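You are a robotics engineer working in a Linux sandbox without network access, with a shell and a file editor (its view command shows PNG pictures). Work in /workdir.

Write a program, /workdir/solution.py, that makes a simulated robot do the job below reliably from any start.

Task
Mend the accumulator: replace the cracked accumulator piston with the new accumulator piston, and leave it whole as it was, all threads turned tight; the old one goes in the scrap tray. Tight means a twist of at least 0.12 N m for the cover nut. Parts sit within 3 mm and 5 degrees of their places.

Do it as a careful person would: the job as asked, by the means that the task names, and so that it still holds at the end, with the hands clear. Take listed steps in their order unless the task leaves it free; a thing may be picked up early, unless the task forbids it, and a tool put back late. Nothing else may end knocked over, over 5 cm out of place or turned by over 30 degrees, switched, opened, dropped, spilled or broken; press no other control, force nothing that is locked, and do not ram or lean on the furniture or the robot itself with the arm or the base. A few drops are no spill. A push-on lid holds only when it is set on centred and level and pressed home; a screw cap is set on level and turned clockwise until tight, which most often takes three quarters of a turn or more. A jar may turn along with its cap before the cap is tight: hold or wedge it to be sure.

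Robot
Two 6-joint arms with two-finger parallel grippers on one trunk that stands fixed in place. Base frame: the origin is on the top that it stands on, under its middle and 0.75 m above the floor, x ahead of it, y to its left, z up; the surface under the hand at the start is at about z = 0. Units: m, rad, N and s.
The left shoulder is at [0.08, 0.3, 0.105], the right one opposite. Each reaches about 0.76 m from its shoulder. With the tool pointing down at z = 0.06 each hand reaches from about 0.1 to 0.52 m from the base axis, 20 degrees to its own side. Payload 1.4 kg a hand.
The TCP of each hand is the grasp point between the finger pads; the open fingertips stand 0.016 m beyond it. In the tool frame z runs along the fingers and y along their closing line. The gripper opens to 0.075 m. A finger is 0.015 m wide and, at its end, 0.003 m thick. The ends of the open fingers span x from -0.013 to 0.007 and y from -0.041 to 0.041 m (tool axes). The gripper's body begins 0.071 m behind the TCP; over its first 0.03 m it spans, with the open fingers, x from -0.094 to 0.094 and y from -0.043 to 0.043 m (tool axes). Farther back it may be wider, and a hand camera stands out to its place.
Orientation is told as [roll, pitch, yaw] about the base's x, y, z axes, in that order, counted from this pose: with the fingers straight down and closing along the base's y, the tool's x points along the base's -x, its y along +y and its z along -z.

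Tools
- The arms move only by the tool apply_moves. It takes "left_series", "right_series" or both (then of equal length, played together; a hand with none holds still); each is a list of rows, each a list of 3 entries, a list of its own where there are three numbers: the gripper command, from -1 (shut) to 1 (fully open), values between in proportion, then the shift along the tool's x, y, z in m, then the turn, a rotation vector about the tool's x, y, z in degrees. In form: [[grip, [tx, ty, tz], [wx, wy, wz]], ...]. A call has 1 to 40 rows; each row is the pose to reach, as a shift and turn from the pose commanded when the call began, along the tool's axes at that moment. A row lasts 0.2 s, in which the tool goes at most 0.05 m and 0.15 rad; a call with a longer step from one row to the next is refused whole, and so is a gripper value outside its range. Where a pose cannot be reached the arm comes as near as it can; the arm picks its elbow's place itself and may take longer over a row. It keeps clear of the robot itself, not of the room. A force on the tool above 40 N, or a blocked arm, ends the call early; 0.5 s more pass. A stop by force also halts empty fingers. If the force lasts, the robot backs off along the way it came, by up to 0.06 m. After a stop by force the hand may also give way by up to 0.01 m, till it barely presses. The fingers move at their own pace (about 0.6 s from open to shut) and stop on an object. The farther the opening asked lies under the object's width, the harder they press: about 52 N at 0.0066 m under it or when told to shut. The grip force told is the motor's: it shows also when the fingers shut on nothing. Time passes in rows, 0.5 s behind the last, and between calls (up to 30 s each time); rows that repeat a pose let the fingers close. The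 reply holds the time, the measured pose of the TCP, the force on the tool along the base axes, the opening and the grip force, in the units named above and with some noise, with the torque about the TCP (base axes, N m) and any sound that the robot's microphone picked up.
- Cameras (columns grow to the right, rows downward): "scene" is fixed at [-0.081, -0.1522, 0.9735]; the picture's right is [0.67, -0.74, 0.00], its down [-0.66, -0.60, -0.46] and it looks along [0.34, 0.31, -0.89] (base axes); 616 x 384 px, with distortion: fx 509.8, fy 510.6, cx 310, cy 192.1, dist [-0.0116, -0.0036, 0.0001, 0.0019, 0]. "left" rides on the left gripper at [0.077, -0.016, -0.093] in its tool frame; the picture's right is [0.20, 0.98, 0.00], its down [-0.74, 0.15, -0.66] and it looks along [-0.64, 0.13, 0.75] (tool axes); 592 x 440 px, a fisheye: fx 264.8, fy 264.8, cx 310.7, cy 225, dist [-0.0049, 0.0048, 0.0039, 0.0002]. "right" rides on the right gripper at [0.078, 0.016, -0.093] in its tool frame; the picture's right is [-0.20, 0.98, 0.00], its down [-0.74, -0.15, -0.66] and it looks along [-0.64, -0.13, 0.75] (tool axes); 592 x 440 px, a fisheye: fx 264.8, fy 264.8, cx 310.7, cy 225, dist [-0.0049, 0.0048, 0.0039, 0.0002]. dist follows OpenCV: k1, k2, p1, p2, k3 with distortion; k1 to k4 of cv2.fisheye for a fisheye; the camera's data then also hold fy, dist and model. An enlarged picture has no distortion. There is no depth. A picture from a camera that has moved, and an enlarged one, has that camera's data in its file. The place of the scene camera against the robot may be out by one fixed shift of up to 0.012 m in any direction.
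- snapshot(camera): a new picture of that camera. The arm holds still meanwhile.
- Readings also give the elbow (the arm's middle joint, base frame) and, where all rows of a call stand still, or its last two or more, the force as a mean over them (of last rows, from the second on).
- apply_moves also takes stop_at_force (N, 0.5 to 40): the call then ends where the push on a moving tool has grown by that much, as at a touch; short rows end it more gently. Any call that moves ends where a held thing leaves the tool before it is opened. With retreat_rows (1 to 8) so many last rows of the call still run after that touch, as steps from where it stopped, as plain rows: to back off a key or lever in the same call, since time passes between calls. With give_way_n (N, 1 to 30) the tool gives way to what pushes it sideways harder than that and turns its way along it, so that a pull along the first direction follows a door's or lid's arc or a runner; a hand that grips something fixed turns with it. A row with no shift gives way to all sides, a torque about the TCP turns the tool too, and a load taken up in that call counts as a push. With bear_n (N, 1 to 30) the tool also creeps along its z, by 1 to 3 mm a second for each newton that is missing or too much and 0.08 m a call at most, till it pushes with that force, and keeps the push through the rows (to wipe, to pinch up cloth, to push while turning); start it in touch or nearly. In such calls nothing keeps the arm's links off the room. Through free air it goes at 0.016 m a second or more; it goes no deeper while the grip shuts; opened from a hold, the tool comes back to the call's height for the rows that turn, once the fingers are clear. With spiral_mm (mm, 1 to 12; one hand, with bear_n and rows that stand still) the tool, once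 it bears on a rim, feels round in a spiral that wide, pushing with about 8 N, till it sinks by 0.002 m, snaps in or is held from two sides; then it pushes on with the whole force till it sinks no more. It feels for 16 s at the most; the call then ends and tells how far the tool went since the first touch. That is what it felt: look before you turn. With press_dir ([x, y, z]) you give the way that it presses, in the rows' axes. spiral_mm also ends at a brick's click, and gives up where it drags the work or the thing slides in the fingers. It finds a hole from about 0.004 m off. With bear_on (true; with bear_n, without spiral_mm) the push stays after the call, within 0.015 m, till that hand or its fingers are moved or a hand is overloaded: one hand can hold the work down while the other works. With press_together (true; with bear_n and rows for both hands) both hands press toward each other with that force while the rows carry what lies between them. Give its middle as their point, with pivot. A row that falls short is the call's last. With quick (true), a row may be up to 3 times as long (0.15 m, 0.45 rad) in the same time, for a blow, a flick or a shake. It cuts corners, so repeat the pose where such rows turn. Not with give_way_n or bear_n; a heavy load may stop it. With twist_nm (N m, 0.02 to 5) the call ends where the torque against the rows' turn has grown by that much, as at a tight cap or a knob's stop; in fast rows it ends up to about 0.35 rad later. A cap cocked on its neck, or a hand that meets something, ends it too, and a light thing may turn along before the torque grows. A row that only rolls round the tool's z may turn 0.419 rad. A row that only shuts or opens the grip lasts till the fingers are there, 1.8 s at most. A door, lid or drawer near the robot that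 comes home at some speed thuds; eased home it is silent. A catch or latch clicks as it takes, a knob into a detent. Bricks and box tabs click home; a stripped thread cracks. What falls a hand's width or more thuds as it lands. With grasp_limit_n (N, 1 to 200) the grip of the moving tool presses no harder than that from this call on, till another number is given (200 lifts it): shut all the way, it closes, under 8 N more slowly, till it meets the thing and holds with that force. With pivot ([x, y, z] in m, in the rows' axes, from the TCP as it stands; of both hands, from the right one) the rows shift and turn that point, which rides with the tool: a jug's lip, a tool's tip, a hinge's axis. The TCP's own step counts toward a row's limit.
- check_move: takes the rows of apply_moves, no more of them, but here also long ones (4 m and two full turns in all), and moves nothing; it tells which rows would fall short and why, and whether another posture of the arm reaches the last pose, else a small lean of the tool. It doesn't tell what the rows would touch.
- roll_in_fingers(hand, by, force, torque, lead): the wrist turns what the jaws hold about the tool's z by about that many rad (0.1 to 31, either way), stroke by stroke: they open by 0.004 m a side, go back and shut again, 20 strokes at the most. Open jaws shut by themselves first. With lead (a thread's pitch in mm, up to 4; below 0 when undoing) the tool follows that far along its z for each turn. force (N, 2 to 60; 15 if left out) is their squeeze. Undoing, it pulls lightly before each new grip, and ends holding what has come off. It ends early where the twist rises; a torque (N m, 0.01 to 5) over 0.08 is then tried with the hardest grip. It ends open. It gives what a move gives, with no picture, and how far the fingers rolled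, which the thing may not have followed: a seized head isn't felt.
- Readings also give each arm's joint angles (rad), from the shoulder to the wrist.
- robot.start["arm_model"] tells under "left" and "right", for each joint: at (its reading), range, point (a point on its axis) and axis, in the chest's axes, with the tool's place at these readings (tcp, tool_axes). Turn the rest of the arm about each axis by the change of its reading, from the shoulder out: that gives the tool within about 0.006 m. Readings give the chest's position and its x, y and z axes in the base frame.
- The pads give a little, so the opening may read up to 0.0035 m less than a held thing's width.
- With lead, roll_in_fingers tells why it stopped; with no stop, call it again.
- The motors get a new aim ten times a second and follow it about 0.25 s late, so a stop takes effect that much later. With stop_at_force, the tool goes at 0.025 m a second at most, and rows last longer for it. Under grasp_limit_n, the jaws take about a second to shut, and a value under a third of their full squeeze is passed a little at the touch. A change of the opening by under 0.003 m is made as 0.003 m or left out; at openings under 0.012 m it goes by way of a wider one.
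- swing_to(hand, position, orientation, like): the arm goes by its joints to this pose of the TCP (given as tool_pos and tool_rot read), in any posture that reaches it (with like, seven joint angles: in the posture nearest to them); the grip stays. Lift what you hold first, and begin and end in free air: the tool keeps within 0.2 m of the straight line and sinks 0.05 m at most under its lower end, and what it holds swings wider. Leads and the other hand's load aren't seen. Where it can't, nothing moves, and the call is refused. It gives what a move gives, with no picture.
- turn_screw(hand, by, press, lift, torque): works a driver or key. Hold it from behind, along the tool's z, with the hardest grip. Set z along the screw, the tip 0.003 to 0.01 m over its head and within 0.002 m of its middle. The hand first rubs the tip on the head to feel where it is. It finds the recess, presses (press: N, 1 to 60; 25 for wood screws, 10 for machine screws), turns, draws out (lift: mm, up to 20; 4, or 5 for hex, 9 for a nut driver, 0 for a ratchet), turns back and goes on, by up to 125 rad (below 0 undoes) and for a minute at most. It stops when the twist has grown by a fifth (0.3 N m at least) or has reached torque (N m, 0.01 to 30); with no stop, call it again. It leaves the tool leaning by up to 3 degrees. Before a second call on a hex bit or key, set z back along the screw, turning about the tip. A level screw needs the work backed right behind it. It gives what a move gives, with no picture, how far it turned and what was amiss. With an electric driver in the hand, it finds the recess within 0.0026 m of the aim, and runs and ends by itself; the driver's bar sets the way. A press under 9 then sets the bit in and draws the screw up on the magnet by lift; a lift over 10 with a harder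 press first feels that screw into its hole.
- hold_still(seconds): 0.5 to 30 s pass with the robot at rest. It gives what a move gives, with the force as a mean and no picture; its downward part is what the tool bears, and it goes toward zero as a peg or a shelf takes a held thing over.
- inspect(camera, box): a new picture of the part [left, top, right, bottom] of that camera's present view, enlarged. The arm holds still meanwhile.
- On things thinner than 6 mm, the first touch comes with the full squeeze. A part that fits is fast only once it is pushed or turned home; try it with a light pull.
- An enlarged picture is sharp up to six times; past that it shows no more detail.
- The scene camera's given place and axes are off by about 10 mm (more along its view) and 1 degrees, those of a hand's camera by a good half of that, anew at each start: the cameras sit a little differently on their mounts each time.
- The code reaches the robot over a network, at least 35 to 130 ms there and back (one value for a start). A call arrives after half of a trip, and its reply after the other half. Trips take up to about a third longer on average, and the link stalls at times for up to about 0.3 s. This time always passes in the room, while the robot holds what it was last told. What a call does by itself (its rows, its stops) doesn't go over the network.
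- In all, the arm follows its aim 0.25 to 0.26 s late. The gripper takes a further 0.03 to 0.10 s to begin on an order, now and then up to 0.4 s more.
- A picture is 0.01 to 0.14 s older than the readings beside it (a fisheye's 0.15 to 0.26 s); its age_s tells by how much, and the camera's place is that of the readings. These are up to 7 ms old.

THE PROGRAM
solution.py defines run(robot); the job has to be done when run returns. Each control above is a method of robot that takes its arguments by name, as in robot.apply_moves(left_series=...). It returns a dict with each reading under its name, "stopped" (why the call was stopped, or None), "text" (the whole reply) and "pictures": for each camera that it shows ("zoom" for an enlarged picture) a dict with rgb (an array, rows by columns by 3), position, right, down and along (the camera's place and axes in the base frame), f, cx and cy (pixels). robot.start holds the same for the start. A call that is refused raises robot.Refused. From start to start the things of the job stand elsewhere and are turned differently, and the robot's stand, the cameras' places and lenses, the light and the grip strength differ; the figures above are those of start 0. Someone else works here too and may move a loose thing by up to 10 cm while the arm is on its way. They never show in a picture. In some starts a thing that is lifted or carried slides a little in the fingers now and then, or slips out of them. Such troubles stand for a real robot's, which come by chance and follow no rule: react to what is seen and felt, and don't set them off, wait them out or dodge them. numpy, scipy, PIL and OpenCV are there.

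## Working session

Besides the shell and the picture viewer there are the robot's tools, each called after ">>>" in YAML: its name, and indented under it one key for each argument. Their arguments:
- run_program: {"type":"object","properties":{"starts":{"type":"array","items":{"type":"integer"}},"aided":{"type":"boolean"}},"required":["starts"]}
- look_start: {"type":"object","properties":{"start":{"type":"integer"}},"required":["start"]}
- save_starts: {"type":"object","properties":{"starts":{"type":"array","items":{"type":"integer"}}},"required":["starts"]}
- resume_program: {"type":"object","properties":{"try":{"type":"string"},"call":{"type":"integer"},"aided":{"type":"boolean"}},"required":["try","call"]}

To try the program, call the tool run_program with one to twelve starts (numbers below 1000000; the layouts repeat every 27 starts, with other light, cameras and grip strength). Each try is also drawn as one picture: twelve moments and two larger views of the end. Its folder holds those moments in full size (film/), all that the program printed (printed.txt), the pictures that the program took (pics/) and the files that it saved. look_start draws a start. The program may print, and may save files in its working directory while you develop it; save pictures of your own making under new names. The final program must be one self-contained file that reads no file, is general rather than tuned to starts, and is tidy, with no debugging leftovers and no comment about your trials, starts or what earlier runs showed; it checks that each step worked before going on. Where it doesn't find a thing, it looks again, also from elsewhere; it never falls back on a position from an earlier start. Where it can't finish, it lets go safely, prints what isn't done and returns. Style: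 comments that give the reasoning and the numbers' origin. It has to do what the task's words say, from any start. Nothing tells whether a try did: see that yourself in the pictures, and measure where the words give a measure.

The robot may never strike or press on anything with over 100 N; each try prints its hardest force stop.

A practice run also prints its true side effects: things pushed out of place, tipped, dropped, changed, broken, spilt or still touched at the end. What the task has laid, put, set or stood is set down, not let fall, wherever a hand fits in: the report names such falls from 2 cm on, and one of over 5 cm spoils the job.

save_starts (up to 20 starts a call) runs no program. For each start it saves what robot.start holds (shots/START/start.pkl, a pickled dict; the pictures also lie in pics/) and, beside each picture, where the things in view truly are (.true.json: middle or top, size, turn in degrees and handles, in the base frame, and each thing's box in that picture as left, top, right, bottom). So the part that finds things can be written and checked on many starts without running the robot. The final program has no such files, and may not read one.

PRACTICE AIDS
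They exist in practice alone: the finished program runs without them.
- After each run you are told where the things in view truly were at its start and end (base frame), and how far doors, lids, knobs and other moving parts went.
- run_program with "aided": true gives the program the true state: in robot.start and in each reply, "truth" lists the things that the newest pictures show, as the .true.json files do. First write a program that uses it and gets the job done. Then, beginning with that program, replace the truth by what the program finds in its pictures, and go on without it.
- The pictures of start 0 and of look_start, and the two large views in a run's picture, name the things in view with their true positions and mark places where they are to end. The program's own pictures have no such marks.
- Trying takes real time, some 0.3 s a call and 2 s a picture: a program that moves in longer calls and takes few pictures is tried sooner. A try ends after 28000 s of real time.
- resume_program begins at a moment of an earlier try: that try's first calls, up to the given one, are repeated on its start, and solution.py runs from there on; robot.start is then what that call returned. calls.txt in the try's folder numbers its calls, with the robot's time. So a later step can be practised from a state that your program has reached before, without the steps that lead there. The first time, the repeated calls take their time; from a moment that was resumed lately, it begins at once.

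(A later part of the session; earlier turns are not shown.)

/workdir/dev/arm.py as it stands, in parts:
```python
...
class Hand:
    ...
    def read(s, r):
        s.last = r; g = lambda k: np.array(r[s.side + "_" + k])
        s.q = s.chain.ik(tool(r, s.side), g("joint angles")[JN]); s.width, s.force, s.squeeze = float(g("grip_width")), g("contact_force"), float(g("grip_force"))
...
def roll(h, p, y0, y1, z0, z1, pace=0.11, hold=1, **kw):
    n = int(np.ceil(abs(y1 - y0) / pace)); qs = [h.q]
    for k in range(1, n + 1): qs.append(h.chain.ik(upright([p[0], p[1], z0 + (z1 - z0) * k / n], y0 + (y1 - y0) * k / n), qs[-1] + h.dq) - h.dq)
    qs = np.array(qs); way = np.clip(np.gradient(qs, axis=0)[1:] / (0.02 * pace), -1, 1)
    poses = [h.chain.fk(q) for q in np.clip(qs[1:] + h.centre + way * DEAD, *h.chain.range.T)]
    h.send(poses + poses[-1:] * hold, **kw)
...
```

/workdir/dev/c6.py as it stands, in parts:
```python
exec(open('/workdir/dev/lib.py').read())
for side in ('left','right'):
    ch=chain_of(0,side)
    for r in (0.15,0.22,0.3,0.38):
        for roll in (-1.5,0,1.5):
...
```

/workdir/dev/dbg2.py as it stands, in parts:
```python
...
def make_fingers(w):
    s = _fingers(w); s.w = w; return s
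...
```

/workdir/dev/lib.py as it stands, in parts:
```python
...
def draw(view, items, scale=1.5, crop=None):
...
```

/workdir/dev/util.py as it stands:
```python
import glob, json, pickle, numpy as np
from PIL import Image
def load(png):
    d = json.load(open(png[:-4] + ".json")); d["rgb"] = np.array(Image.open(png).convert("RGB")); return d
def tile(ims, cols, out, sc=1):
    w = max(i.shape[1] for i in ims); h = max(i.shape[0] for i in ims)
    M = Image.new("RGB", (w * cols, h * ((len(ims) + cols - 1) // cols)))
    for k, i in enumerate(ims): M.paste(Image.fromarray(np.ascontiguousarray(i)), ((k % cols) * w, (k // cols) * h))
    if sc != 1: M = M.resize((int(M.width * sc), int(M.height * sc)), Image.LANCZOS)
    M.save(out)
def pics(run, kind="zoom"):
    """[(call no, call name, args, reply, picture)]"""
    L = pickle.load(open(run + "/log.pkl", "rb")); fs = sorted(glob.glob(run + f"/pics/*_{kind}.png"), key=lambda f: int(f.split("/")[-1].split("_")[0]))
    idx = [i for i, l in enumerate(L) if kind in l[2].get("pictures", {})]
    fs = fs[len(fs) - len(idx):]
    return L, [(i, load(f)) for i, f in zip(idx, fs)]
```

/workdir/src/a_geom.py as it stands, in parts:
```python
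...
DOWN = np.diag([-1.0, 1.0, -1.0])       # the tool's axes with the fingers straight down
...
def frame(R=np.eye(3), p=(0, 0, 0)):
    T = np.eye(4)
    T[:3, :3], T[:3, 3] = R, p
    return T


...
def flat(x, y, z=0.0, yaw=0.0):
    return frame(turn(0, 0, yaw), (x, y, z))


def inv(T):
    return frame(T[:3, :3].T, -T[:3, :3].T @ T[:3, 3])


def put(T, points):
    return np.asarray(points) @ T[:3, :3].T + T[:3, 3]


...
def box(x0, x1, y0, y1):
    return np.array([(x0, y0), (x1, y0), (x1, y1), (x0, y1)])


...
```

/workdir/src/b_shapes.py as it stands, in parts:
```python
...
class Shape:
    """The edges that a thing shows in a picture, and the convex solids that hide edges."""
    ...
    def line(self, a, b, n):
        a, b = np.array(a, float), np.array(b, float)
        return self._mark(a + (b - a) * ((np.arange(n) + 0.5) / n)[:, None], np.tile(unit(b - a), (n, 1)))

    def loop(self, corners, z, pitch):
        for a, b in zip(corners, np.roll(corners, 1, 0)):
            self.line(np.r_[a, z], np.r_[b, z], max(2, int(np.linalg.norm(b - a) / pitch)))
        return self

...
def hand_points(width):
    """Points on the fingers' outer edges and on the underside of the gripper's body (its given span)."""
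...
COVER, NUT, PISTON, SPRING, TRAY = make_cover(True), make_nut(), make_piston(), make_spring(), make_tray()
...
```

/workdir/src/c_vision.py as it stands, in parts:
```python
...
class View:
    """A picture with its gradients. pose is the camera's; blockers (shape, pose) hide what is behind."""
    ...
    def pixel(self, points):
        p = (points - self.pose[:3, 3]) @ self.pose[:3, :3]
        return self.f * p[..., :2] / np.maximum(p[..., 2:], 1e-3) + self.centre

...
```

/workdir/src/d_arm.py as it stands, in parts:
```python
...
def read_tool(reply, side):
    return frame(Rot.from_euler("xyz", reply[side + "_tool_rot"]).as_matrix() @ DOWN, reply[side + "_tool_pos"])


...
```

```bash
cd /workdir; cat dev/lib.py; python3 - <<'E'
import json,glob,os
for s in sorted(int(x) for x in os.listdir('shots') if x.isdigit()):
    seen={}
    for f in glob.glob(f'shots/{s}/pics/*.true.json'):
        d=json.load(open(f))
        for t in (d if isinstance(d,list) else d.get('things',d)):
            if 'centre' in t: seen[(t['name'],tuple(t['centre']))]=t
    g=lambda n:[ (round(t['centre'][0]*1000),round(t['centre'][1]*1000),t.get('yaw'))+(tuple(round(x*1000) for x in t['size']) if n=='leaflet' else ()) for t in seen.values() if t['name']==n]
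    print(s,'cov',g('accumulator cover'),'new',g('new accumulator piston'),'tray',g('scrap tray'),'leaf',g('leaflet'))
E
```

```text
import sys, glob; sys.path.insert(0,'/workdir/dev')
from util import *
for f in sorted(glob.glob('/workdir/src/[a-d]_*.py')): exec(open(f).read())
np.set_printoptions(precision=4, suppress=True, linewidth=170)
def mm(T): return (T[:3, 3] * 1000).round(1).tolist() + np.degrees(gap(T)[3:]).round(1).tolist()
def draw(view, items, scale=1.5, crop=None):
    im = cv2.resize(view.rgb, None, fx=scale, fy=scale, interpolation=cv2.INTER_CUBIC)
    for shape, T, col in items:
        P, D = shape.edges(put(inv(T), view.pose[:3, 3]))
        for u in view.pixel(put(T, P)):
            if np.abs(u).max() < 5000: cv2.circle(im, tuple((((u + .5) * scale - .5) * 16).astype(int).tolist()), 14, col, -1, cv2.LINE_AA, 4)
    if crop is not None:
        u, r = (np.array(crop[0]) * scale).astype(int), int(crop[1] * scale); im = np.pad(im, ((r, r), (r, r), (0, 0)))[u[1]:u[1] + 2 * r, u[0]:u[0] + 2 * r]
    return im
def last_reading(L, i, side='left'):
    while side + '_tool_pos' not in L[i][2]: i -= 1
    return L[i][2]
def chain_of(start, side='left'): return Chain(pickle.load(open(f'/workdir/shots/{start}/start.pkl','rb')), side)
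def pose_at(ch, L, i, offset, side='left'):
    r = last_reading(L, i, side); return ch.tool(ch.joints(read_tool(r, side), np.array(r[side + '_joint angles'])[JOINTS]) + offset), r[side + '_grip_width']
0 cov [(248, 130, -90.0)] new [(131, 0, -3.0)] tray [(258, -73, -5.0)] leaf [(526, 196, -92.0, 420, 193, 265), (564, -470, -90.0, 420, 193, 265)]
1 cov [(248, 130, -90.0)] new [(106, 99, 72.0)] tray [(266, -53, 41.0)] leaf [(564, -470, -90.0, 420, 193, 265), (552, 72, -93.0, 420, 193, 265)]
2 cov [(298, 30, -90.0)] new [(90, -70, -17.0)] tray [(420, 66, -36.0)] leaf [(614, 30, -90.0, 420, 193, 265), (614, -570, -90.0, 420, 193, 265)]
3 cov [(298, 80, -90.0)] new [(411, 205, 92.0)] tray [(328, -21, 8.0)] leaf [(590, 121, -87.0, 420, 193, 265), (614, -520, -90.0, 420, 193, 265)]
4 cov [(298, 80, -90.0)] new [(304, -57, 126.0)] tray [(401, 101, 84.0)] leaf [(594, 52, -91.0, 420, 193, 265), (614, -520, -90.0, 420, 193, 265)]
5 cov [(198, 180, -90.0)] new [(213, 318, 35.0)] tray [(270, 0, -90.0)] leaf [(514, -420, -90.0, 420, 193, 265), (456, 179, -90.0, 420, 193, 265)]
6 cov [(248, 80, -90.0)] new [(348, -27, -148.0)] tray [(217, -83, -157.0)] leaf [(542, 110, -95.0, 420, 193, 265), (564, -520, -90.0, 420, 193, 265)]
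7 cov [(298, 80, -90.0)] new [(211, 210, -128.0)] tray [(370, -100, -90.0)] leaf [(507, 211, -99.0, 420, 193, 265), (614, -520, -90.0, 420, 193, 265)]
8 cov [(198, 30, -90.0)] new [(87, 147, -133.0)] tray [(103, -141, 11.0)] leaf [(430, 149, -99.0, 420, 193, 265), (514, -570, -90.0, 420, 193, 265)]
9 cov [(197, -13, -135.0)] new [(149, -160, -38.0)] tray [(322, -60, 164.0)] leaf [(426, -238, -135.0, 420, 193, 265)]
10 cov [(298, -20, -90.0)] new [(195, 111, 32.0)] tray [(412, 27, 164.0)] leaf [(616, -44, -89.0, 420, 193, 265), (614, -620, -90.0, 420, 193, 265)]
11 cov [(248, 80, -90.0)] new [(108, 100, -155.0)] tray [(179, -69, 64.0)] leaf [(488, 110, -80.0, 420, 193, 265), (564, -520, -90.0, 420, 193, 265)]
12 cov [(298, 30, -90.0)] new [(262, -144, -20.0)] tray [(414, 74, 72.0)] leaf [(614, -570, -90.0, 420, 193, 265), (608, -12, -91.0, 420, 193, 265)]
13 cov [(298, 180, -90.0)] new [(281, 302, -60.0)] tray [(370, 0, -90.0)] leaf [(567, 271, -86.0, 420, 193, 265), (614, -420, -90.0, 420, 193, 265)]
14 cov [(298, 30, -90.0)] new [(125, -10, 149.0)] tray [(332, -112, 47.0)] leaf [(565, 19, -97.0, 420, 193, 265), (614, -570, -90.0, 420, 193, 265)]
15 cov [(248, 80, -90.0)] new [(302, 182, -45.0)] tray [(325, -26, -175.0)] leaf [(564, -520, -90.0, 420, 193, 265), (542, -15, -90.0, 420, 193, 265)]
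16 cov [(248, 180, -90.0)] new [(194, 72, -153.0)] tray [(366, 223, -70.0)] leaf [(562, 242, -91.0, 420, 193, 265), (564, -420, -90.0, 420, 193, 265)]
17 cov [(298, 180, -90.0)] new [(140, 104, -107.0)] tray [(370, 0, -90.0)] leaf [(614, -420, -90.0, 420, 193, 265), (601, 116, -88.0, 420, 193, 265)]
18 cov [(198, 180, -90.0)] new [(188, 9, -141.0)] tray [(301, 101, -93.0)] leaf [(514, -420, -90.0, 420, 193, 265), (518, 83, -91.0, 420, 193, 265)]
19 cov [(248, -20, -90.0)] new [(114, -47, -13.0)] tray [(320, -200, -90.0)] leaf [(524, 36, -85.0, 420, 193, 265), (564, -620, -90.0, 420, 193, 265)]
20 cov [(298, 180, -90.0)] new [(213, -33, -52.0)] tray [(418, 163, -23.0)] leaf [(614, 180, -90.0, 420, 193, 265), (614, -420, -90.0, 420, 193, 265)]
21 cov [(298, 30, -90.0)] new [(155, 6, 48.0)] tray [(411, -11, 131.0)] leaf [(614, -570, -90.0, 420, 193, 265), (613, 2, -91.0, 420, 193, 265)]
22 cov [(298, 80, -90.0)] new [(225, 185, 110.0)] tray [(392, 0, 96.0)] leaf [(614, -520, -90.0, 420, 193, 265), (578, 19, -94.0, 420, 193, 265)]
23 cov [(298, 80, -90.0)] new [(242, 173, -153.0)] tray [(219, -146, 20.0)] leaf [(528, 80, -82.0, 420, 193, 265), (614, -520, -90.0, 420, 193, 265)]
24 cov [(298, 30, -90.0)] new [(126, -91, -142.0)] tray [(415, 35, 7.0)] leaf [(609, 58, -93.0, 420, 193, 265), (614, -570, -90.0, 420, 193, 265)]
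25 cov [(198, 80, -90.0)] new [(222, 253, -154.0)] tray [(161, -116, 130.0)] leaf [(490, 185, -93.0, 420, 193, 265), (514, -520, -90.0, 420, 193, 265)]
26 cov [(248, 80, -90.0)] new [(367, 151, 77.0)] tray [(320, -100, -90.0)] leaf [(555, 137, -92.0, 420, 193, 265), (564, -520, -90.0, 420, 193, 265)]
```

```bash
cd /workdir; cat dev/util.py | head -60; python3 - <<'E'
import sys; sys.argv=['x']
exec(open('/workdir/dev/lib.py').read())
ims=[]
for s in (8,9,11,7,19,13):
    st=pickle.load(open(f'shots/{s}/start.pkl','rb'))
    ims.append(st['pictures']['scene']['rgb'])
tile(ims,2,'v/a.png',1.2)
E
```

```text
import glob, json, pickle, numpy as np
from PIL import Image
def load(png):
    d = json.load(open(png[:-4] + ".json")); d["rgb"] = np.array(Image.open(png).convert("RGB")); return d
def tile(ims, cols, out, sc=1):
    w = max(i.shape[1] for i in ims); h = max(i.shape[0] for i in ims)
    M = Image.new("RGB", (w * cols, h * ((len(ims) + cols - 1) // cols)))
    for k, i in enumerate(ims): M.paste(Image.fromarray(np.ascontiguousarray(i)), ((k % cols) * w, (k // cols) * h))
    if sc != 1: M = M.resize((int(M.width * sc), int(M.height * sc)), Image.LANCZOS)
    M.save(out)
def pics(run, kind="zoom"):
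    """[(call no, call name, args, reply, picture)]"""
    L = pickle.load(open(run + "/log.pkl", "rb")); fs = sorted(glob.glob(run + f"/pics/*_{kind}.png"), key=lambda f: int(f.split("/")[-1].split("_")[0]))
    idx = [i for i, l in enumerate(L) if kind in l[2].get("pictures", {})]
    fs = fs[len(fs) - len(idx):]
    return L, [(i, load(f)) for i, f in zip(idx, fs)]
```

View /workdir/v/a.png

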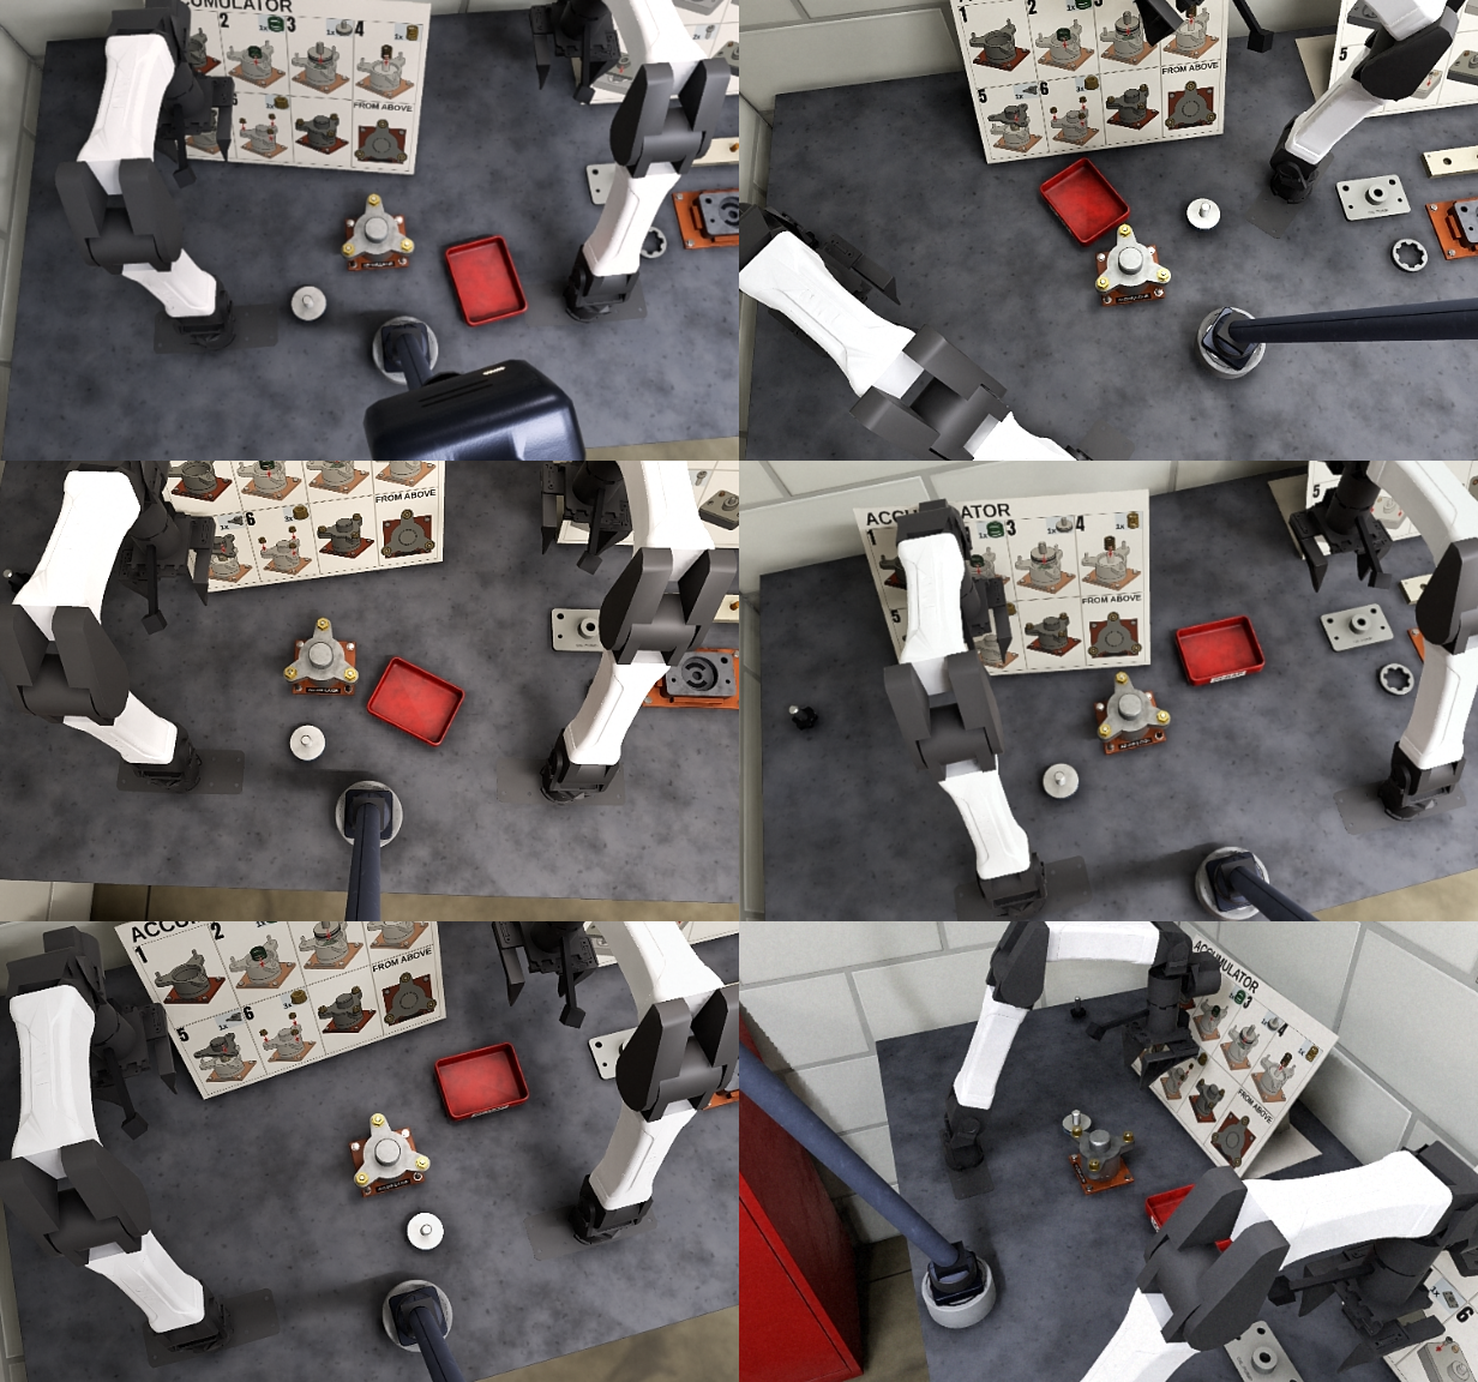

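```bash
cd /workdir; cat > dev/leaf1.py <<'E'
exec(open('/workdir/dev/lib.py').read())
def truth(s):
    seen={}
    for f in glob.glob(f'shots/{s}/pics/*.true.json'):
        for t in json.load(open(f)):
            if 'centre' in t: seen[(t['name'],tuple(t['centre']))]=t
    return list(seen.values())
def leaf_pose(t):
    yaw=np.radians(t['yaw']+90); return flat(*t['centre'][:2],0,yaw)@flat(-0.0965,0)
if __name__=='__main__':
    ims=[]
    for s in (7,13,8,19):
        st=pickle.load(open(f'shots/{s}/start.pkl','rb')); p=st['pictures']['scene']; print({k:v for k,v in p.items() if k!='rgb'})
        v=View(p); items=[]
        for t in truth(s):
            if t['name']=='leaflet':
                sh=Shape()
                for d in (0.134,):
                    c=np.array([(0,-.21,0),(0,.21,0),(d,.21,.265),(d,-.21,.265)])
                    for a,b in zip(c,np.roll(c,1,0)): sh.line(a,b,30)
                sh.loop(box(0,0.193,-.21,.21),0,0.02)
                items.append((sh,leaf_pose(t),(0,255,0)))
        ims.append(draw(v,items,1.3))
    tile(ims,2,'v/a.png',1)
E
python3 dev/leaf1.py
```

```text
{'position': array([-0.0618,  0.1925,  0.9716]), 'right': array([-0.2407, -0.9706,  0.    ]), 'down': array([-0.8897,  0.2206, -0.3998]), 'along': array([ 0.388 , -0.0962, -0.9166]), 'f': 509.8, 'cx': 310.0, 'cy': 192.1, 'fy': 510.6, 'dist': array([-0.0116, -0.0036,  0.0001,  0.0019,  0.    ]), 'model': 'radial', 'age_s': 0.025}
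{'position': array([ 0.0362, -0.5497,  0.763 ]), 'right': array([ 0.935 , -0.3546,  0.    ]), 'down': array([-0.2421, -0.6383, -0.7307]), 'along': array([ 0.2591,  0.6832, -0.6827]), 'f': 501.0, 'cx': 310.0, 'cy': 192.1, 'fy': 501.8, 'dist': array([-0.0116, -0.0036,  0.0001,  0.0019,  0.    ]), 'model': 'radial', 'age_s': 0.094}
{'position': array([-0.1157,  0.0541,  0.9868]), 'right': array([-0.0795, -0.9968,  0.    ]), 'down': array([-0.9449,  0.0754, -0.3187]), 'along': array([ 0.3177, -0.0254, -0.9479]), 'f': 509.8, 'cx': 310.0, 'cy': 192.1, 'fy': 510.6, 'dist': array([-0.0116, -0.0036,  0.0001,  0.0019,  0.    ]), 'model': 'radial', 'age_s': 0.072}
{'position': array([0.0426, 0.0499, 0.9588]), 'right': array([-0.2457, -0.9693,  0.    ]), 'down': array([-0.9445,  0.2394, -0.2247]), 'along': array([ 0.2178, -0.0552, -0.9744]), 'f': 499.4, 'cx': 310.0, 'cy': 192.1, 'fy': 500.1, 'dist': array([-0.0116, -0.0036,  0.0001,  0.0019,  0.    ]), 'model': 'radial', 'age_s': 0.112}
```

View /workdir/v/a.png

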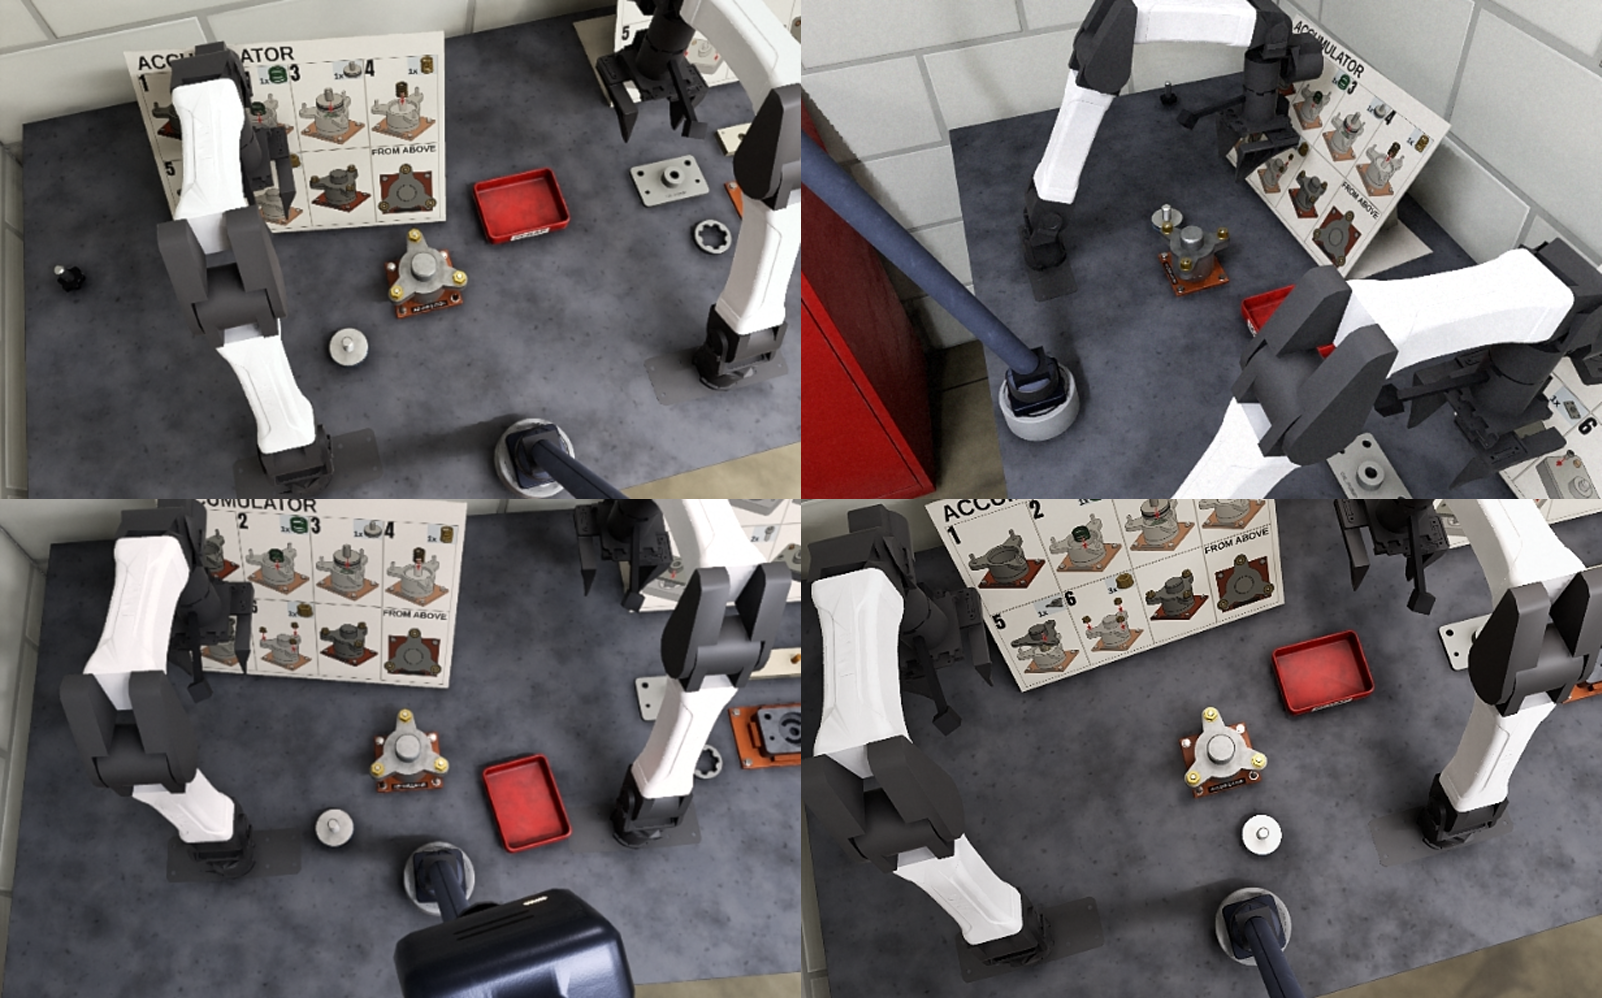

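```bash
cd /workdir; sed -i "s/for t in json.load(open(f)):/d=json.load(open(f))\n        for t in (d if isinstance(d,list) else d.get('things',d)):/; s/print({k:v for k,v in p.items() if k!='rgb'})/pass/" dev/leaf1.py; python3 - <<'E'
s=open('/workdir/dev/leaf1.py').read()
s=s.replace("        ims.append(draw(v,items,1.3))","""        for side in ('left','right'):
            T=read_tool(st,side); sh=Shape(); sh.points=hand_points(0.075); sh.tangents=sh.points*0+1; items.append((sh,T,(255,0,255)))
        ims.append(draw(v,items,1.3))""").replace("sh.line(a,b,30)","sh.line(a,b,90)").replace("0,0.02)","0,0.008)")
open('/workdir/dev/leaf1.py','w').write(s)
E
python3 dev/leaf1.py
```

```text
(no output)
```

View /workdir/v/a.png

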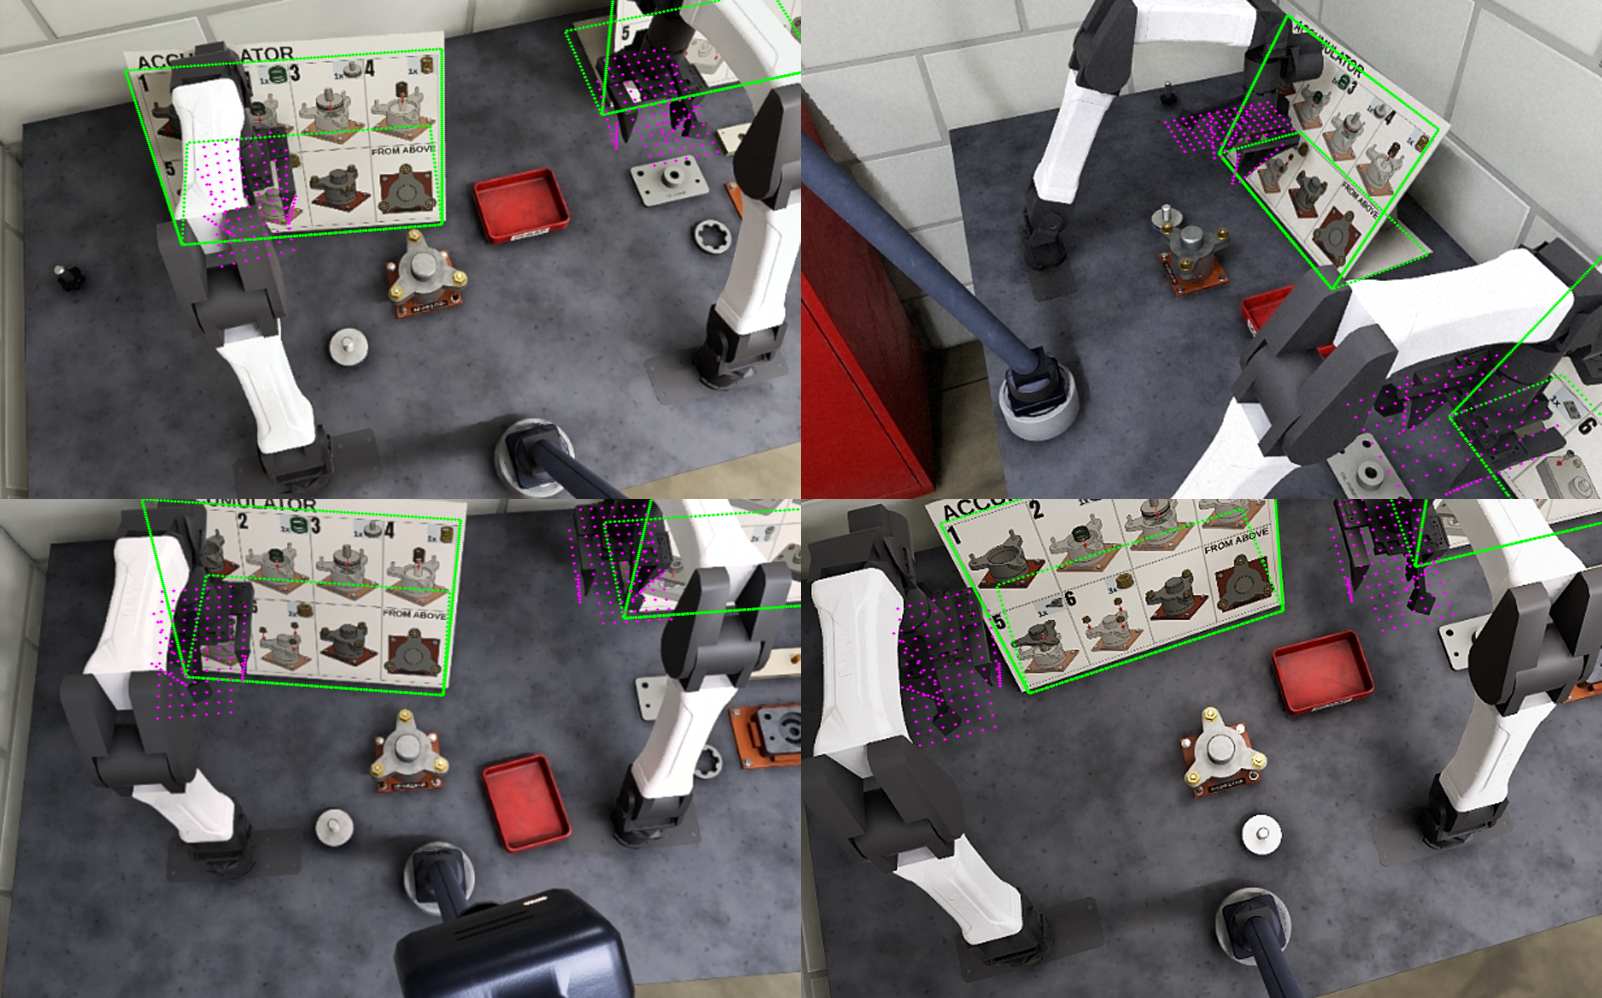

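```bash
cd /workdir; python3 - <<'E'
import glob,re
for f in sorted(glob.glob('runs/02[2-5]_*/trace.txt')):
    out=[];cur=None
    for l in open(f):
        m=re.match(r'(\d+) == (\w+) (.*) t',l)
        if m and m[2]=='put': cur=[m[3].split()[-1][:4],[]]; out.append(cur)
        m=re.match(r'(\d+)\s+held \D+ ([\d.]+)/([\d.]+) (\S+) (\S+) (\S+) (\S+) (\S+)',l)
        if m and cur: cur[1].append((float(m[6]),float(m[4]),float(m[8])))
    print(f[5:-10],' '.join('%s:%s'%(n,'%.0f'%v[0][0]+('' if max(x[0] for x in v)-min(x[0] for x in v)<1.5 else '..%.0f'%v[-1][0])+('' if max(abs(x[2]) for x in v)<3 else '(t%.0f)'%max(abs(x[2]) for x in v)) if v else '-') for n,v in out))
E
grep -n "slipped" -B22 -A25 runs/022_start9/trace.txt | cut -c1-150 | head -80
```

```text
022_start0 nut:21 nut:22 nut:19 cove:28 spri:28 pist:43 pist:42..44 spri:28 cove:27 nut:20 nut:20 nut:20
022_start10 nut:20 nut:20 nut:19 cove:27 spri:27 pist:42(t13) pist:44..45
022_start14 nut:30 nut:20 nut:19 cove:26 spri:27 pist:42(t13) pist:41..42 spri:28 cove:26 nut:20 nut:19 nut:20
022_start22 nut:20 nut:20 nut:20 cove:28 spri:27 pist:43(t7) pist:42..45 spri:28 cove:26 nut:19 nut:19..21 nut:19
022_start5 nut:21 nut:22 nut:21 cove:27 spri:27 pist:42
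022_start9 nut:20 nut:-
023_start5 
024_start5 
025_start1 nut:20 nut:20 nut:19 cove:26 spri:28 pist:42 pist:45..46 spri:29..32 cove:27 nut:21 nut:18 nut:28
025_start11 nut:22 nut:20
025_start12 nut:22 nut:30 nut:21 cove:26 spri:29 pist:44 pist:41..35(t11) spri:28 cove:27
025_start13 nut:21 nut:19 nut:22 cove:26 spri:27 pist:42 pist:43 spri:28 cove:26 nut:18 nut:20..22 nut:18
025_start15 nut:21 nut:20 nut:22 cove:26 spri:28 pist:42 pist:43..37 spri:29 cove:26 nut:19..21 nut:19 nut:20
025_start18 nut:20 nut:23 nut:19 cove:26 spri:29 pist:43 pist:42..37 spri:28 cove:26 nut:21 nut:19 nut:20
025_start2 nut:20 nut:20 nut:21 cove:26 spri:28 pist:42(t6) pist:42..37 spri:27 cove:26 nut:19 nut:17 nut:21
025_start3 nut:21 nut:19 nut:22 cove:26 spri:27 pist:42 pist:42..37 spri:28 cove:27 nut:20..22 nut:20 nut:20
025_start4 nut:20 nut:19 nut:19 cove:26 spri:28 pist:42 pist:41 spri:27 cove:25 nut:21 nut:20 nut:19
025_start6 nut:21 nut:22 nut:20 cove:27 spri:27 pist:43 pist:42..36 spri:28..30 cove:26 nut:21..22 nut:21 nut:20..21
025_start7 nut:20 nut:20 nut:19 cove:28 spri:28 pist:41(t13) pist:41..41 spri:28 cove:27 nut:19 nut:19 nut:21
025_start8 nut:21 nut:21 nut:21 cove:26 spri:28 pist:-
147-190          true cover nut [201, 48, 71] -137.0 0
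148-190       sight 0.57/0.73 -0.1 -0.6 -0.1 -0.2 0.0 -0.1
149-190       seat cover nut 0.83/1.00 -0.1 -0.1 6.4 -0.0 0.0 -2.2
150-191    down [-0.8 -0.  -0.7]
151-192    shut cover nut 0.0141 58.1
152-194    pull 0.2
153-198          true cover nut [201, 48, 71] 43.0 0
154-198       sight 0.58/0.74 0.1 -0.2 0.1 0.1 -0.0 -0.0
155-198       seat cover nut 0.83/1.00 -0.1 -0.2 7.0 0.0 0.0 -1.9
156-199    down [-0.3  0.3 -0.3]
157-200    shut cover nut 0.0141 58.3
158-202    pull 0.4
159-206          true cover nut [201, 48, 72] -137.0 0
160-206       sight 0.60/0.73 -0.5 0.5 -0.3 0.1 0.1 0.0
161-206       seat cover nut 0.93/1.00 -0.1 -0.1 7.7 0.0 0.0 -1.5
162-207    down [-0.1  0.6  0.2]
163-208    shut cover nut 0.0141 57.8
164-210    pull 7.2
165-211 == put cover nut t 382.1
166-213          true cover nut [293, 342, 121] 37.0 2
167-213    place bare 1.00
168-215    !! stopped in row 11 (left hand): the held thing left the tool; the commanded pose is now the measured one
169:215 == slipped cover nut t 389.6
170-220          true cover nut [310, 331, 6] 99.0 180
171-220       sight 0.70/0.97 -1.2 -0.9 2.3 0.1 0.0 0.1
172-220       seat cover nut 0.03/0.53 0.3 -0.1 -0.2 0.0 0.1 -14.4
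173-220 == take cover nut t 398.2
174-224       spot cover nut 20 0.69/1.00 312.3 327.1 1.3 -0.1 -0.1 152.8
175-227       spot cover nut 15 0.55/1.00 312.7 323.4 2.1 -0.2 0.3 -176.7
176-229       spot cover nut 5 0.61/1.00 308.8 324.0 5.2 0.0 0.2 -153.6
177-231    shut cover nut 0.0 44.7
178-236       spot cover nut 20 0.72/1.00 311.5 326.6 6.2 0.1 0.2 -132.9
179-239       spot cover nut 15 0.61/1.00 308.4 327.3 8.1 0.2 -0.0 -112.1
180-241       spot cover nut 5 0.63/1.00 306.3 322.6 10.1 0.3 -0.1 -111.3
181-244       spot cover nut 20 0.71/1.00 309.2 326.0 10.7 0.4 -0.1 -130.6
182-247       spot cover nut 15 0.61/1.00 306.2 326.4 12.7 0.5 -0.2 -129.1
183-249       spot cover nut 5 0.63/1.00 304.5 325.4 11.5 0.3 -0.5 -114.6
184-251    shut cover nut 0.0 44.8
185-256       spot cover nut 20 0.69/1.00 309.0 325.8 12.2 0.2 -0.5 -86.6
186-259       spot cover nut 15 0.64/1.00 308.1 319.0 13.5 0.6 -0.5 -116.3
187-261       spot cover nut 5 0.66/1.00 304.9 322.1 12.6 0.6 -0.3 -110.8
188-263    shut cover nut 0.0 44.5
189-268       spot cover nut 20 0.71/1.00 307.6 325.5 13.3 0.7 -0.1 -135.2
190-271       spot cover nut 15 0.65/1.00 305.5 327.5 14.1 1.0 0.1 -112.5
191-273       spot cover nut 5 0.64/1.00 304.7 323.0 12.1 1.3 0.5 -118.9
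192-275    shut cover nut 0.0 44.4
193-277 == end t 474.3
```

```bash
cd /workdir; for s in 6 15 1; do echo == $s; tail -42 runs/025_start$s/trace.txt | grep -v "sight\|down" | cut -c1-150; done
```

```text
== 6
886       seat cover nut 0.75/1.00 0.0 0.3 4.4 -0.0 -0.0 30.2
889    shut cover nut 0.0142 47.2
893          true cover nut [209, 34, 68] 120.0 0
893       seat cover nut 0.74/1.00 0.0 0.3 3.7 -0.1 -0.0 30.1
896    shut cover nut 0.0142 48.4
900          true cover nut [209, 34, 67] -59.0 0
900       seat cover nut 0.72/1.00 0.0 0.4 3.1 -0.1 -0.0 -29.4
903    shut cover nut 0.0142 49.2
907          true cover nut [209, 34, 66] 120.0 0
907       seat cover nut 0.76/1.00 0.0 0.3 2.5 -0.1 0.0 30.1
910    shut cover nut 0.0142 48.7
914          true cover nut [209, 34, 66] -60.0 0
914       seat cover nut 0.70/1.00 0.0 0.3 1.8 -0.0 -0.0 -29.5
917    shut cover nut 0.0142 48.7
921          true cover nut [209, 34, 65] 120.0 0
921       seat cover nut 0.70/0.76 0.0 0.3 1.3 -0.1 0.0 -29.6
924    shut cover nut 0.0141 53.6
928          true cover nut [209, 34, 65] -59.0 0
928       seat cover nut 0.69/0.77 0.0 0.3 0.5 -0.0 0.0 -29.0
931    shut cover nut 0.0142 48.4
932    !! stopped in row 5 (left hand): the torque grew by the amount asked; the commanded pose is now the measured one
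932    twist -0.15
933    twist 0.31
934    twist 0.42
940          true cover nut [209, 34, 64] -79.0 0
940       seat cover nut 0.70/0.76 -0.2 0.1 1.0 0.0 0.0 11.5
941 == end t 1522.4
== 15
848          true cover nut [209, 34, 68] -60.0 0
848       seat cover nut 0.73/1.00 0.2 0.3 5.4 -0.0 0.0 -30.0
851    shut cover nut 0.014 54.3
855          true cover nut [208, 34, 68] 120.0 0
855       seat cover nut 0.77/1.00 0.2 0.3 4.7 -0.1 0.0 -29.4
858    shut cover nut 0.0143 47.8
862          true cover nut [209, 34, 67] -60.0 0
862       seat cover nut 0.77/1.00 0.2 0.3 4.1 -0.1 0.1 29.5
865    shut cover nut 0.0143 49.5
869          true cover nut [208, 34, 66] 120.0 0
869       seat cover nut 0.72/1.00 0.2 0.3 3.5 -0.0 0.0 29.8
872    shut cover nut 0.014 49.8
876          true cover nut [209, 34, 66] -60.0 0
876       seat cover nut 0.72/1.00 0.2 0.3 2.8 -0.0 0.0 29.5
879    shut cover nut 0.014 49.8
883          true cover nut [209, 34, 65] 120.0 0
883       seat cover nut 0.73/1.00 0.1 0.2 2.3 -0.0 0.0 -30.0
886    shut cover nut 0.014 54.2
890          true cover nut [209, 34, 65] -60.0 0
890       seat cover nut 0.70/0.77 0.2 0.3 1.5 -0.0 0.1 30.2
893    shut cover nut 0.0143 50.1
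894    !! stopped in row 5 (left hand): the torque grew by the amount asked; the commanded pose is now the measured one
894    twist -0.2
895    twist 0.4
901          true cover nut [209, 34, 64] -78.0 0
901       seat cover nut 0.73/1.00 -0.0 0.1 2.0 -0.0 0.1 11.6
902 == end t 1520.7
== 1
845       seat cover nut 0.75/1.00 0.8 -0.4 3.9 0.1 0.0 34.5
848    shut cover nut 0.014 51.9
852          true cover nut [208, 84, 68] -115.0 0
852       seat cover nut 0.76/1.00 0.8 -0.4 3.3 0.1 0.1 -25.1
855    shut cover nut 0.0143 52.6
859          true cover nut [208, 84, 67] 65.0 0
859       seat cover nut 0.72/1.00 0.8 -0.4 2.6 0.2 0.1 34.9
862    shut cover nut 0.0143 51.7
866          true cover nut [208, 84, 66] -115.0 0
866       seat cover nut 0.71/1.00 0.8 -0.4 1.9 0.0 0.1 -24.9
869    shut cover nut 0.0143 51.4
873          true cover nut [208, 84, 66] 65.0 0
873       seat cover nut 0.71/0.85 0.8 -0.4 1.4 0.2 0.1 35.2
876    shut cover nut 0.0143 52.3
880          true cover nut [209, 84, 65] -115.0 0
880       seat cover nut 0.70/0.84 0.7 -0.5 0.9 0.1 0.1 35.3
883    shut cover nut 0.0143 47.5
887          true cover nut [209, 84, 65] 65.0 0
887       seat cover nut 0.68/0.83 0.8 -0.3 0.0 0.0 0.1 -24.1
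890    shut cover nut 0.0143 51.5
891    !! stopped in row 5 (left hand): the torque grew by the amount asked; the commanded pose is now the measured one
891    twist -0.06
892    twist 0.31
893    twist 0.37
899          true cover nut [209, 84, 64] 46.0 0
899       seat cover nut 0.71/0.82 0.7 -0.4 0.2 0.1 0.1 16.9
900 == end t 1480.2
```

```bash
cd /workdir; grep -n "held cover nut.* \(2[5-9]\|3[0-9]\)\.[0-9] " -B3 -A6 runs/025_start12/trace.txt runs/025_start1/trace.txt runs/022_start14/trace.txt | cut -c1-150; grep "held new piston" -A1 runs/025_start12/trace.txt runs/025_start3/trace.txt | cut -c1-150
```

```text
runs/025_start12/trace.txt-191-261          true cover nut [282, 353, 123] -16.0 2
runs/025_start12/trace.txt-192-261    place bare 1.00
runs/025_start12/trace.txt-193-264          true cover nut [283, 351, 39] -16.0 2
runs/025_start12/trace.txt:194:264       held cover nut 0.54/0.73 -0.7 1.3 30.2 0.5 -0.5 2.3
runs/025_start12/trace.txt-195-267    set down -0.001 short -0.5 [0.2, -0.3, 1.7]
runs/025_start12/trace.txt-196-268    set down 0.004 short -0.4 [-0.4, -0.2, 2.0]
runs/025_start12/trace.txt-197-269    set down 0.009000000000000001 short 0.3 [-0.1, -0.8, 2.2]
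runs/025_start12/trace.txt-198-270    set down 0.013999999999999999 short 0.7 [0.6, -0.2, 3.2]
runs/025_start12/trace.txt-199-271    set down 0.019 short 5.5 [0.8, 0.8, 8.1]
runs/025_start12/trace.txt-200-275          true cover nut [282, 350, 6] -16.0 0
--
runs/025_start1/trace.txt-576-796    window [-92. 180.  -2.]
runs/025_start1/trace.txt-577-798          true cover nut [210, 82, 91] 65.0 1
runs/025_start1/trace.txt-578-798       sight 0.63/0.69 -2.7 0.6 2.5 -0.1 -0.0 -0.3
runs/025_start1/trace.txt:579:798       held cover nut 0.58/0.70 0.8 0.2 27.6 0.8 -0.8 -120.4
runs/025_start1/trace.txt-580-802          true cover nut [208, 84, 82] 64.0 1
runs/025_start1/trace.txt-581-802       sight 0.60/0.65 0.1 0.2 -0.2 -0.0 0.0 -0.0
runs/025_start1/trace.txt:582:802       held cover nut 0.57/0.70 0.4 0.3 28.2 0.7 -0.7 -120.4
runs/025_start1/trace.txt-583-802    off [ 0.3  0.5 -0.6]
runs/025_start1/trace.txt-584-803    entered to 5.2 [0.5, 1.3, 2.8]
runs/025_start1/trace.txt-585-805          true cover nut [208, 84, 72] 65.0 0
runs/025_start1/trace.txt-586-805       sight 0.59/0.63 -0.8 -0.5 0.6 -0.0 0.3 -0.1
runs/025_start1/trace.txt:587:805       held cover nut 0.55/0.70 0.9 0.3 27.4 0.6 -0.8 -120.0
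runs/025_start1/trace.txt-588-805    above its seat -0.9 [0.8, 1.8, 3.9]
runs/025_start1/trace.txt-589-809          true cover nut [209, 84, 71] -115.0 0
runs/025_start1/trace.txt-590-809       sight 0.62/0.72 1.0 0.6 -0.8 0.1 -0.3 0.1
runs/025_start1/trace.txt-591-809       seat cover nut 0.78/1.00 0.8 -0.6 7.2 0.1 0.0 35.0
runs/025_start1/trace.txt-592-811    down [ 0.4 -0.1 -1.1]
runs/025_start1/trace.txt-593-813    shut cover nut 0.0175 51.9
--
runs/022_start14/trace.txt-94-126          true cover nut [314, 332, 124] 168.0 2
runs/022_start14/trace.txt-95-126    place bare 1.00
runs/022_start14/trace.txt-96-129          true cover nut [317, 332, 41] 168.0 2
runs/022_start14/trace.txt:97:129       held cover nut 0.59/0.79 1.9 0.7 30.5 0.5 0.7 -127.2
runs/022_start14/trace.txt-98-131    set down -0.001 short -1.6 [0.1, -0.2, 2.8]
runs/022_start14/trace.txt-99-132    set down 0.004 short -0.5 [-1.0, 0.8, 1.2]
runs/022_start14/trace.txt-100-133    set down 0.009000000000000001 short -0.6 [0.6, -0.5, 1.8]
runs/022_start14/trace.txt-101-134    set down 0.013999999999999999 short 0.2 [-0.3, 1.7, 1.9]
runs/022_start14/trace.txt-102-135    set down 0.019 short 4.1 [-1.7, 0.9, 6.2]
runs/022_start14/trace.txt-103-139          true cover nut [318, 331, 6] 168.0 0
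runs/025_start12/trace.txt:493       held new piston 0.62/0.60 6.6 -0.0 41.0 -7.1 11.0 -65.7
runs/025_start12/trace.txt-497          true new accumulator piston [287, 30, 79] -4.0 0
--
runs/025_start12/trace.txt:497       held new piston 0.67/0.74 6.7 -0.1 40.7 -7.0 11.0 -65.7
runs/025_start12/trace.txt-497    off [1.2 0.5 1.2]
--
runs/025_start12/trace.txt:501       held new piston 0.66/0.74 6.6 -0.0 40.9 -7.0 11.0 -65.7
runs/025_start12/trace.txt-501    off [-0.4 -0.2 -0.8]
--
runs/025_start12/trace.txt:504       held new piston 0.39/0.20 5.3 0.1 35.2 -6.2 11.1 -65.8
runs/025_start12/trace.txt-504    above its seat -0.4 [-0.2, -0.4, 3.9]
--
runs/025_start3/trace.txt:448       held new piston 0.70/0.73 0.1 -0.0 42.1 0.1 0.6 -15.8
runs/025_start3/trace.txt-450          true new accumulator piston [285, 80, 78] 61.0 0
--
runs/025_start3/trace.txt:450       held new piston 0.69/0.73 0.1 -0.1 42.0 0.2 0.6 -15.8
runs/025_start3/trace.txt-450    off [-0.1 -0.3 -0.1]
--
runs/025_start3/trace.txt:453       held new piston 0.59/0.24 1.2 -0.1 36.8 0.2 0.3 -15.8
runs/025_start3/trace.txt-453    above its seat -0.2 [-0.3, 0.2, 4.2]
```

```bash
cd /workdir; sed -n 560,577p runs/025_start1/trace.txt | cut -c1-140; python3 - <<'E'
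exec(open('/workdir/dev/lib.py').read())
ims=[]
for run,i in (('025_start12',264),('022_start14',129),('025_start1',798),('025_start1',802),('022_start9',213),('022_start9',229)):
    L,P=pics('runs/'+run); P=dict(P); v=View(P[i],L[i][2]['view'])
    n=[x for x in L[i][2].get('notes',[]) if x[0].startswith('held')]
    items=[]
    if n: items.append((NUT,L[i][2]['hand']@n[-1][2]@inv(frame(DOWN)),(0,255,0)))
    items.append((make_fingers(L[i][2]['width']),L[i][2]['hand'],(255,0,255)))
    c=v.pixel(put(L[i][2]['hand'],(0,0,0.016)))
    ims.append(cv2.resize(draw(v,items,2,(c,0.028*v.f/0.13)),(520,520)))
tile(ims,3,'v/a.png')
E
```

```text
769       sight 0.70/0.94 -0.0 -0.3 0.7 -0.1 -0.0 0.1
769       seat cover nut 0.70/0.80 0.5 -0.2 0.3 0.0 0.1 -9.7
770    down [-0.2  0.3 -0.5]
772    shut cover nut 0.0143 52.0
773    !! stopped in row 5 (left hand): the torque grew by the amount asked; the commanded pose is now the measured one
773    twist -0.11
774    twist 0.35
780          true cover nut [209, 176, 64] 64.0 0
780       sight 0.70/0.94 0.6 0.1 -0.2 0.0 -0.0 0.0
780       seat cover nut 0.74/0.81 0.4 -0.2 0.5 0.0 0.1 -24.8
780 == take cover nut t 1271.5
784       spot cover nut 20 0.90/1.00 388.9 110.7 -0.8 -0.3 0.0 89.4
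787       spot cover nut 15 0.92/1.00 390.2 108.9 2.2 -0.5 -0.1 89.1
789       spot cover nut 5 0.91/1.00 390.1 109.0 3.0 -0.4 -0.6 89.3
794    shut cover nut 0.0175 52.2
795 == put cover nut t 1293.5
796    window [-92. 180.  -2.]
798          true cover nut [210, 82, 91] 65.0 1
```

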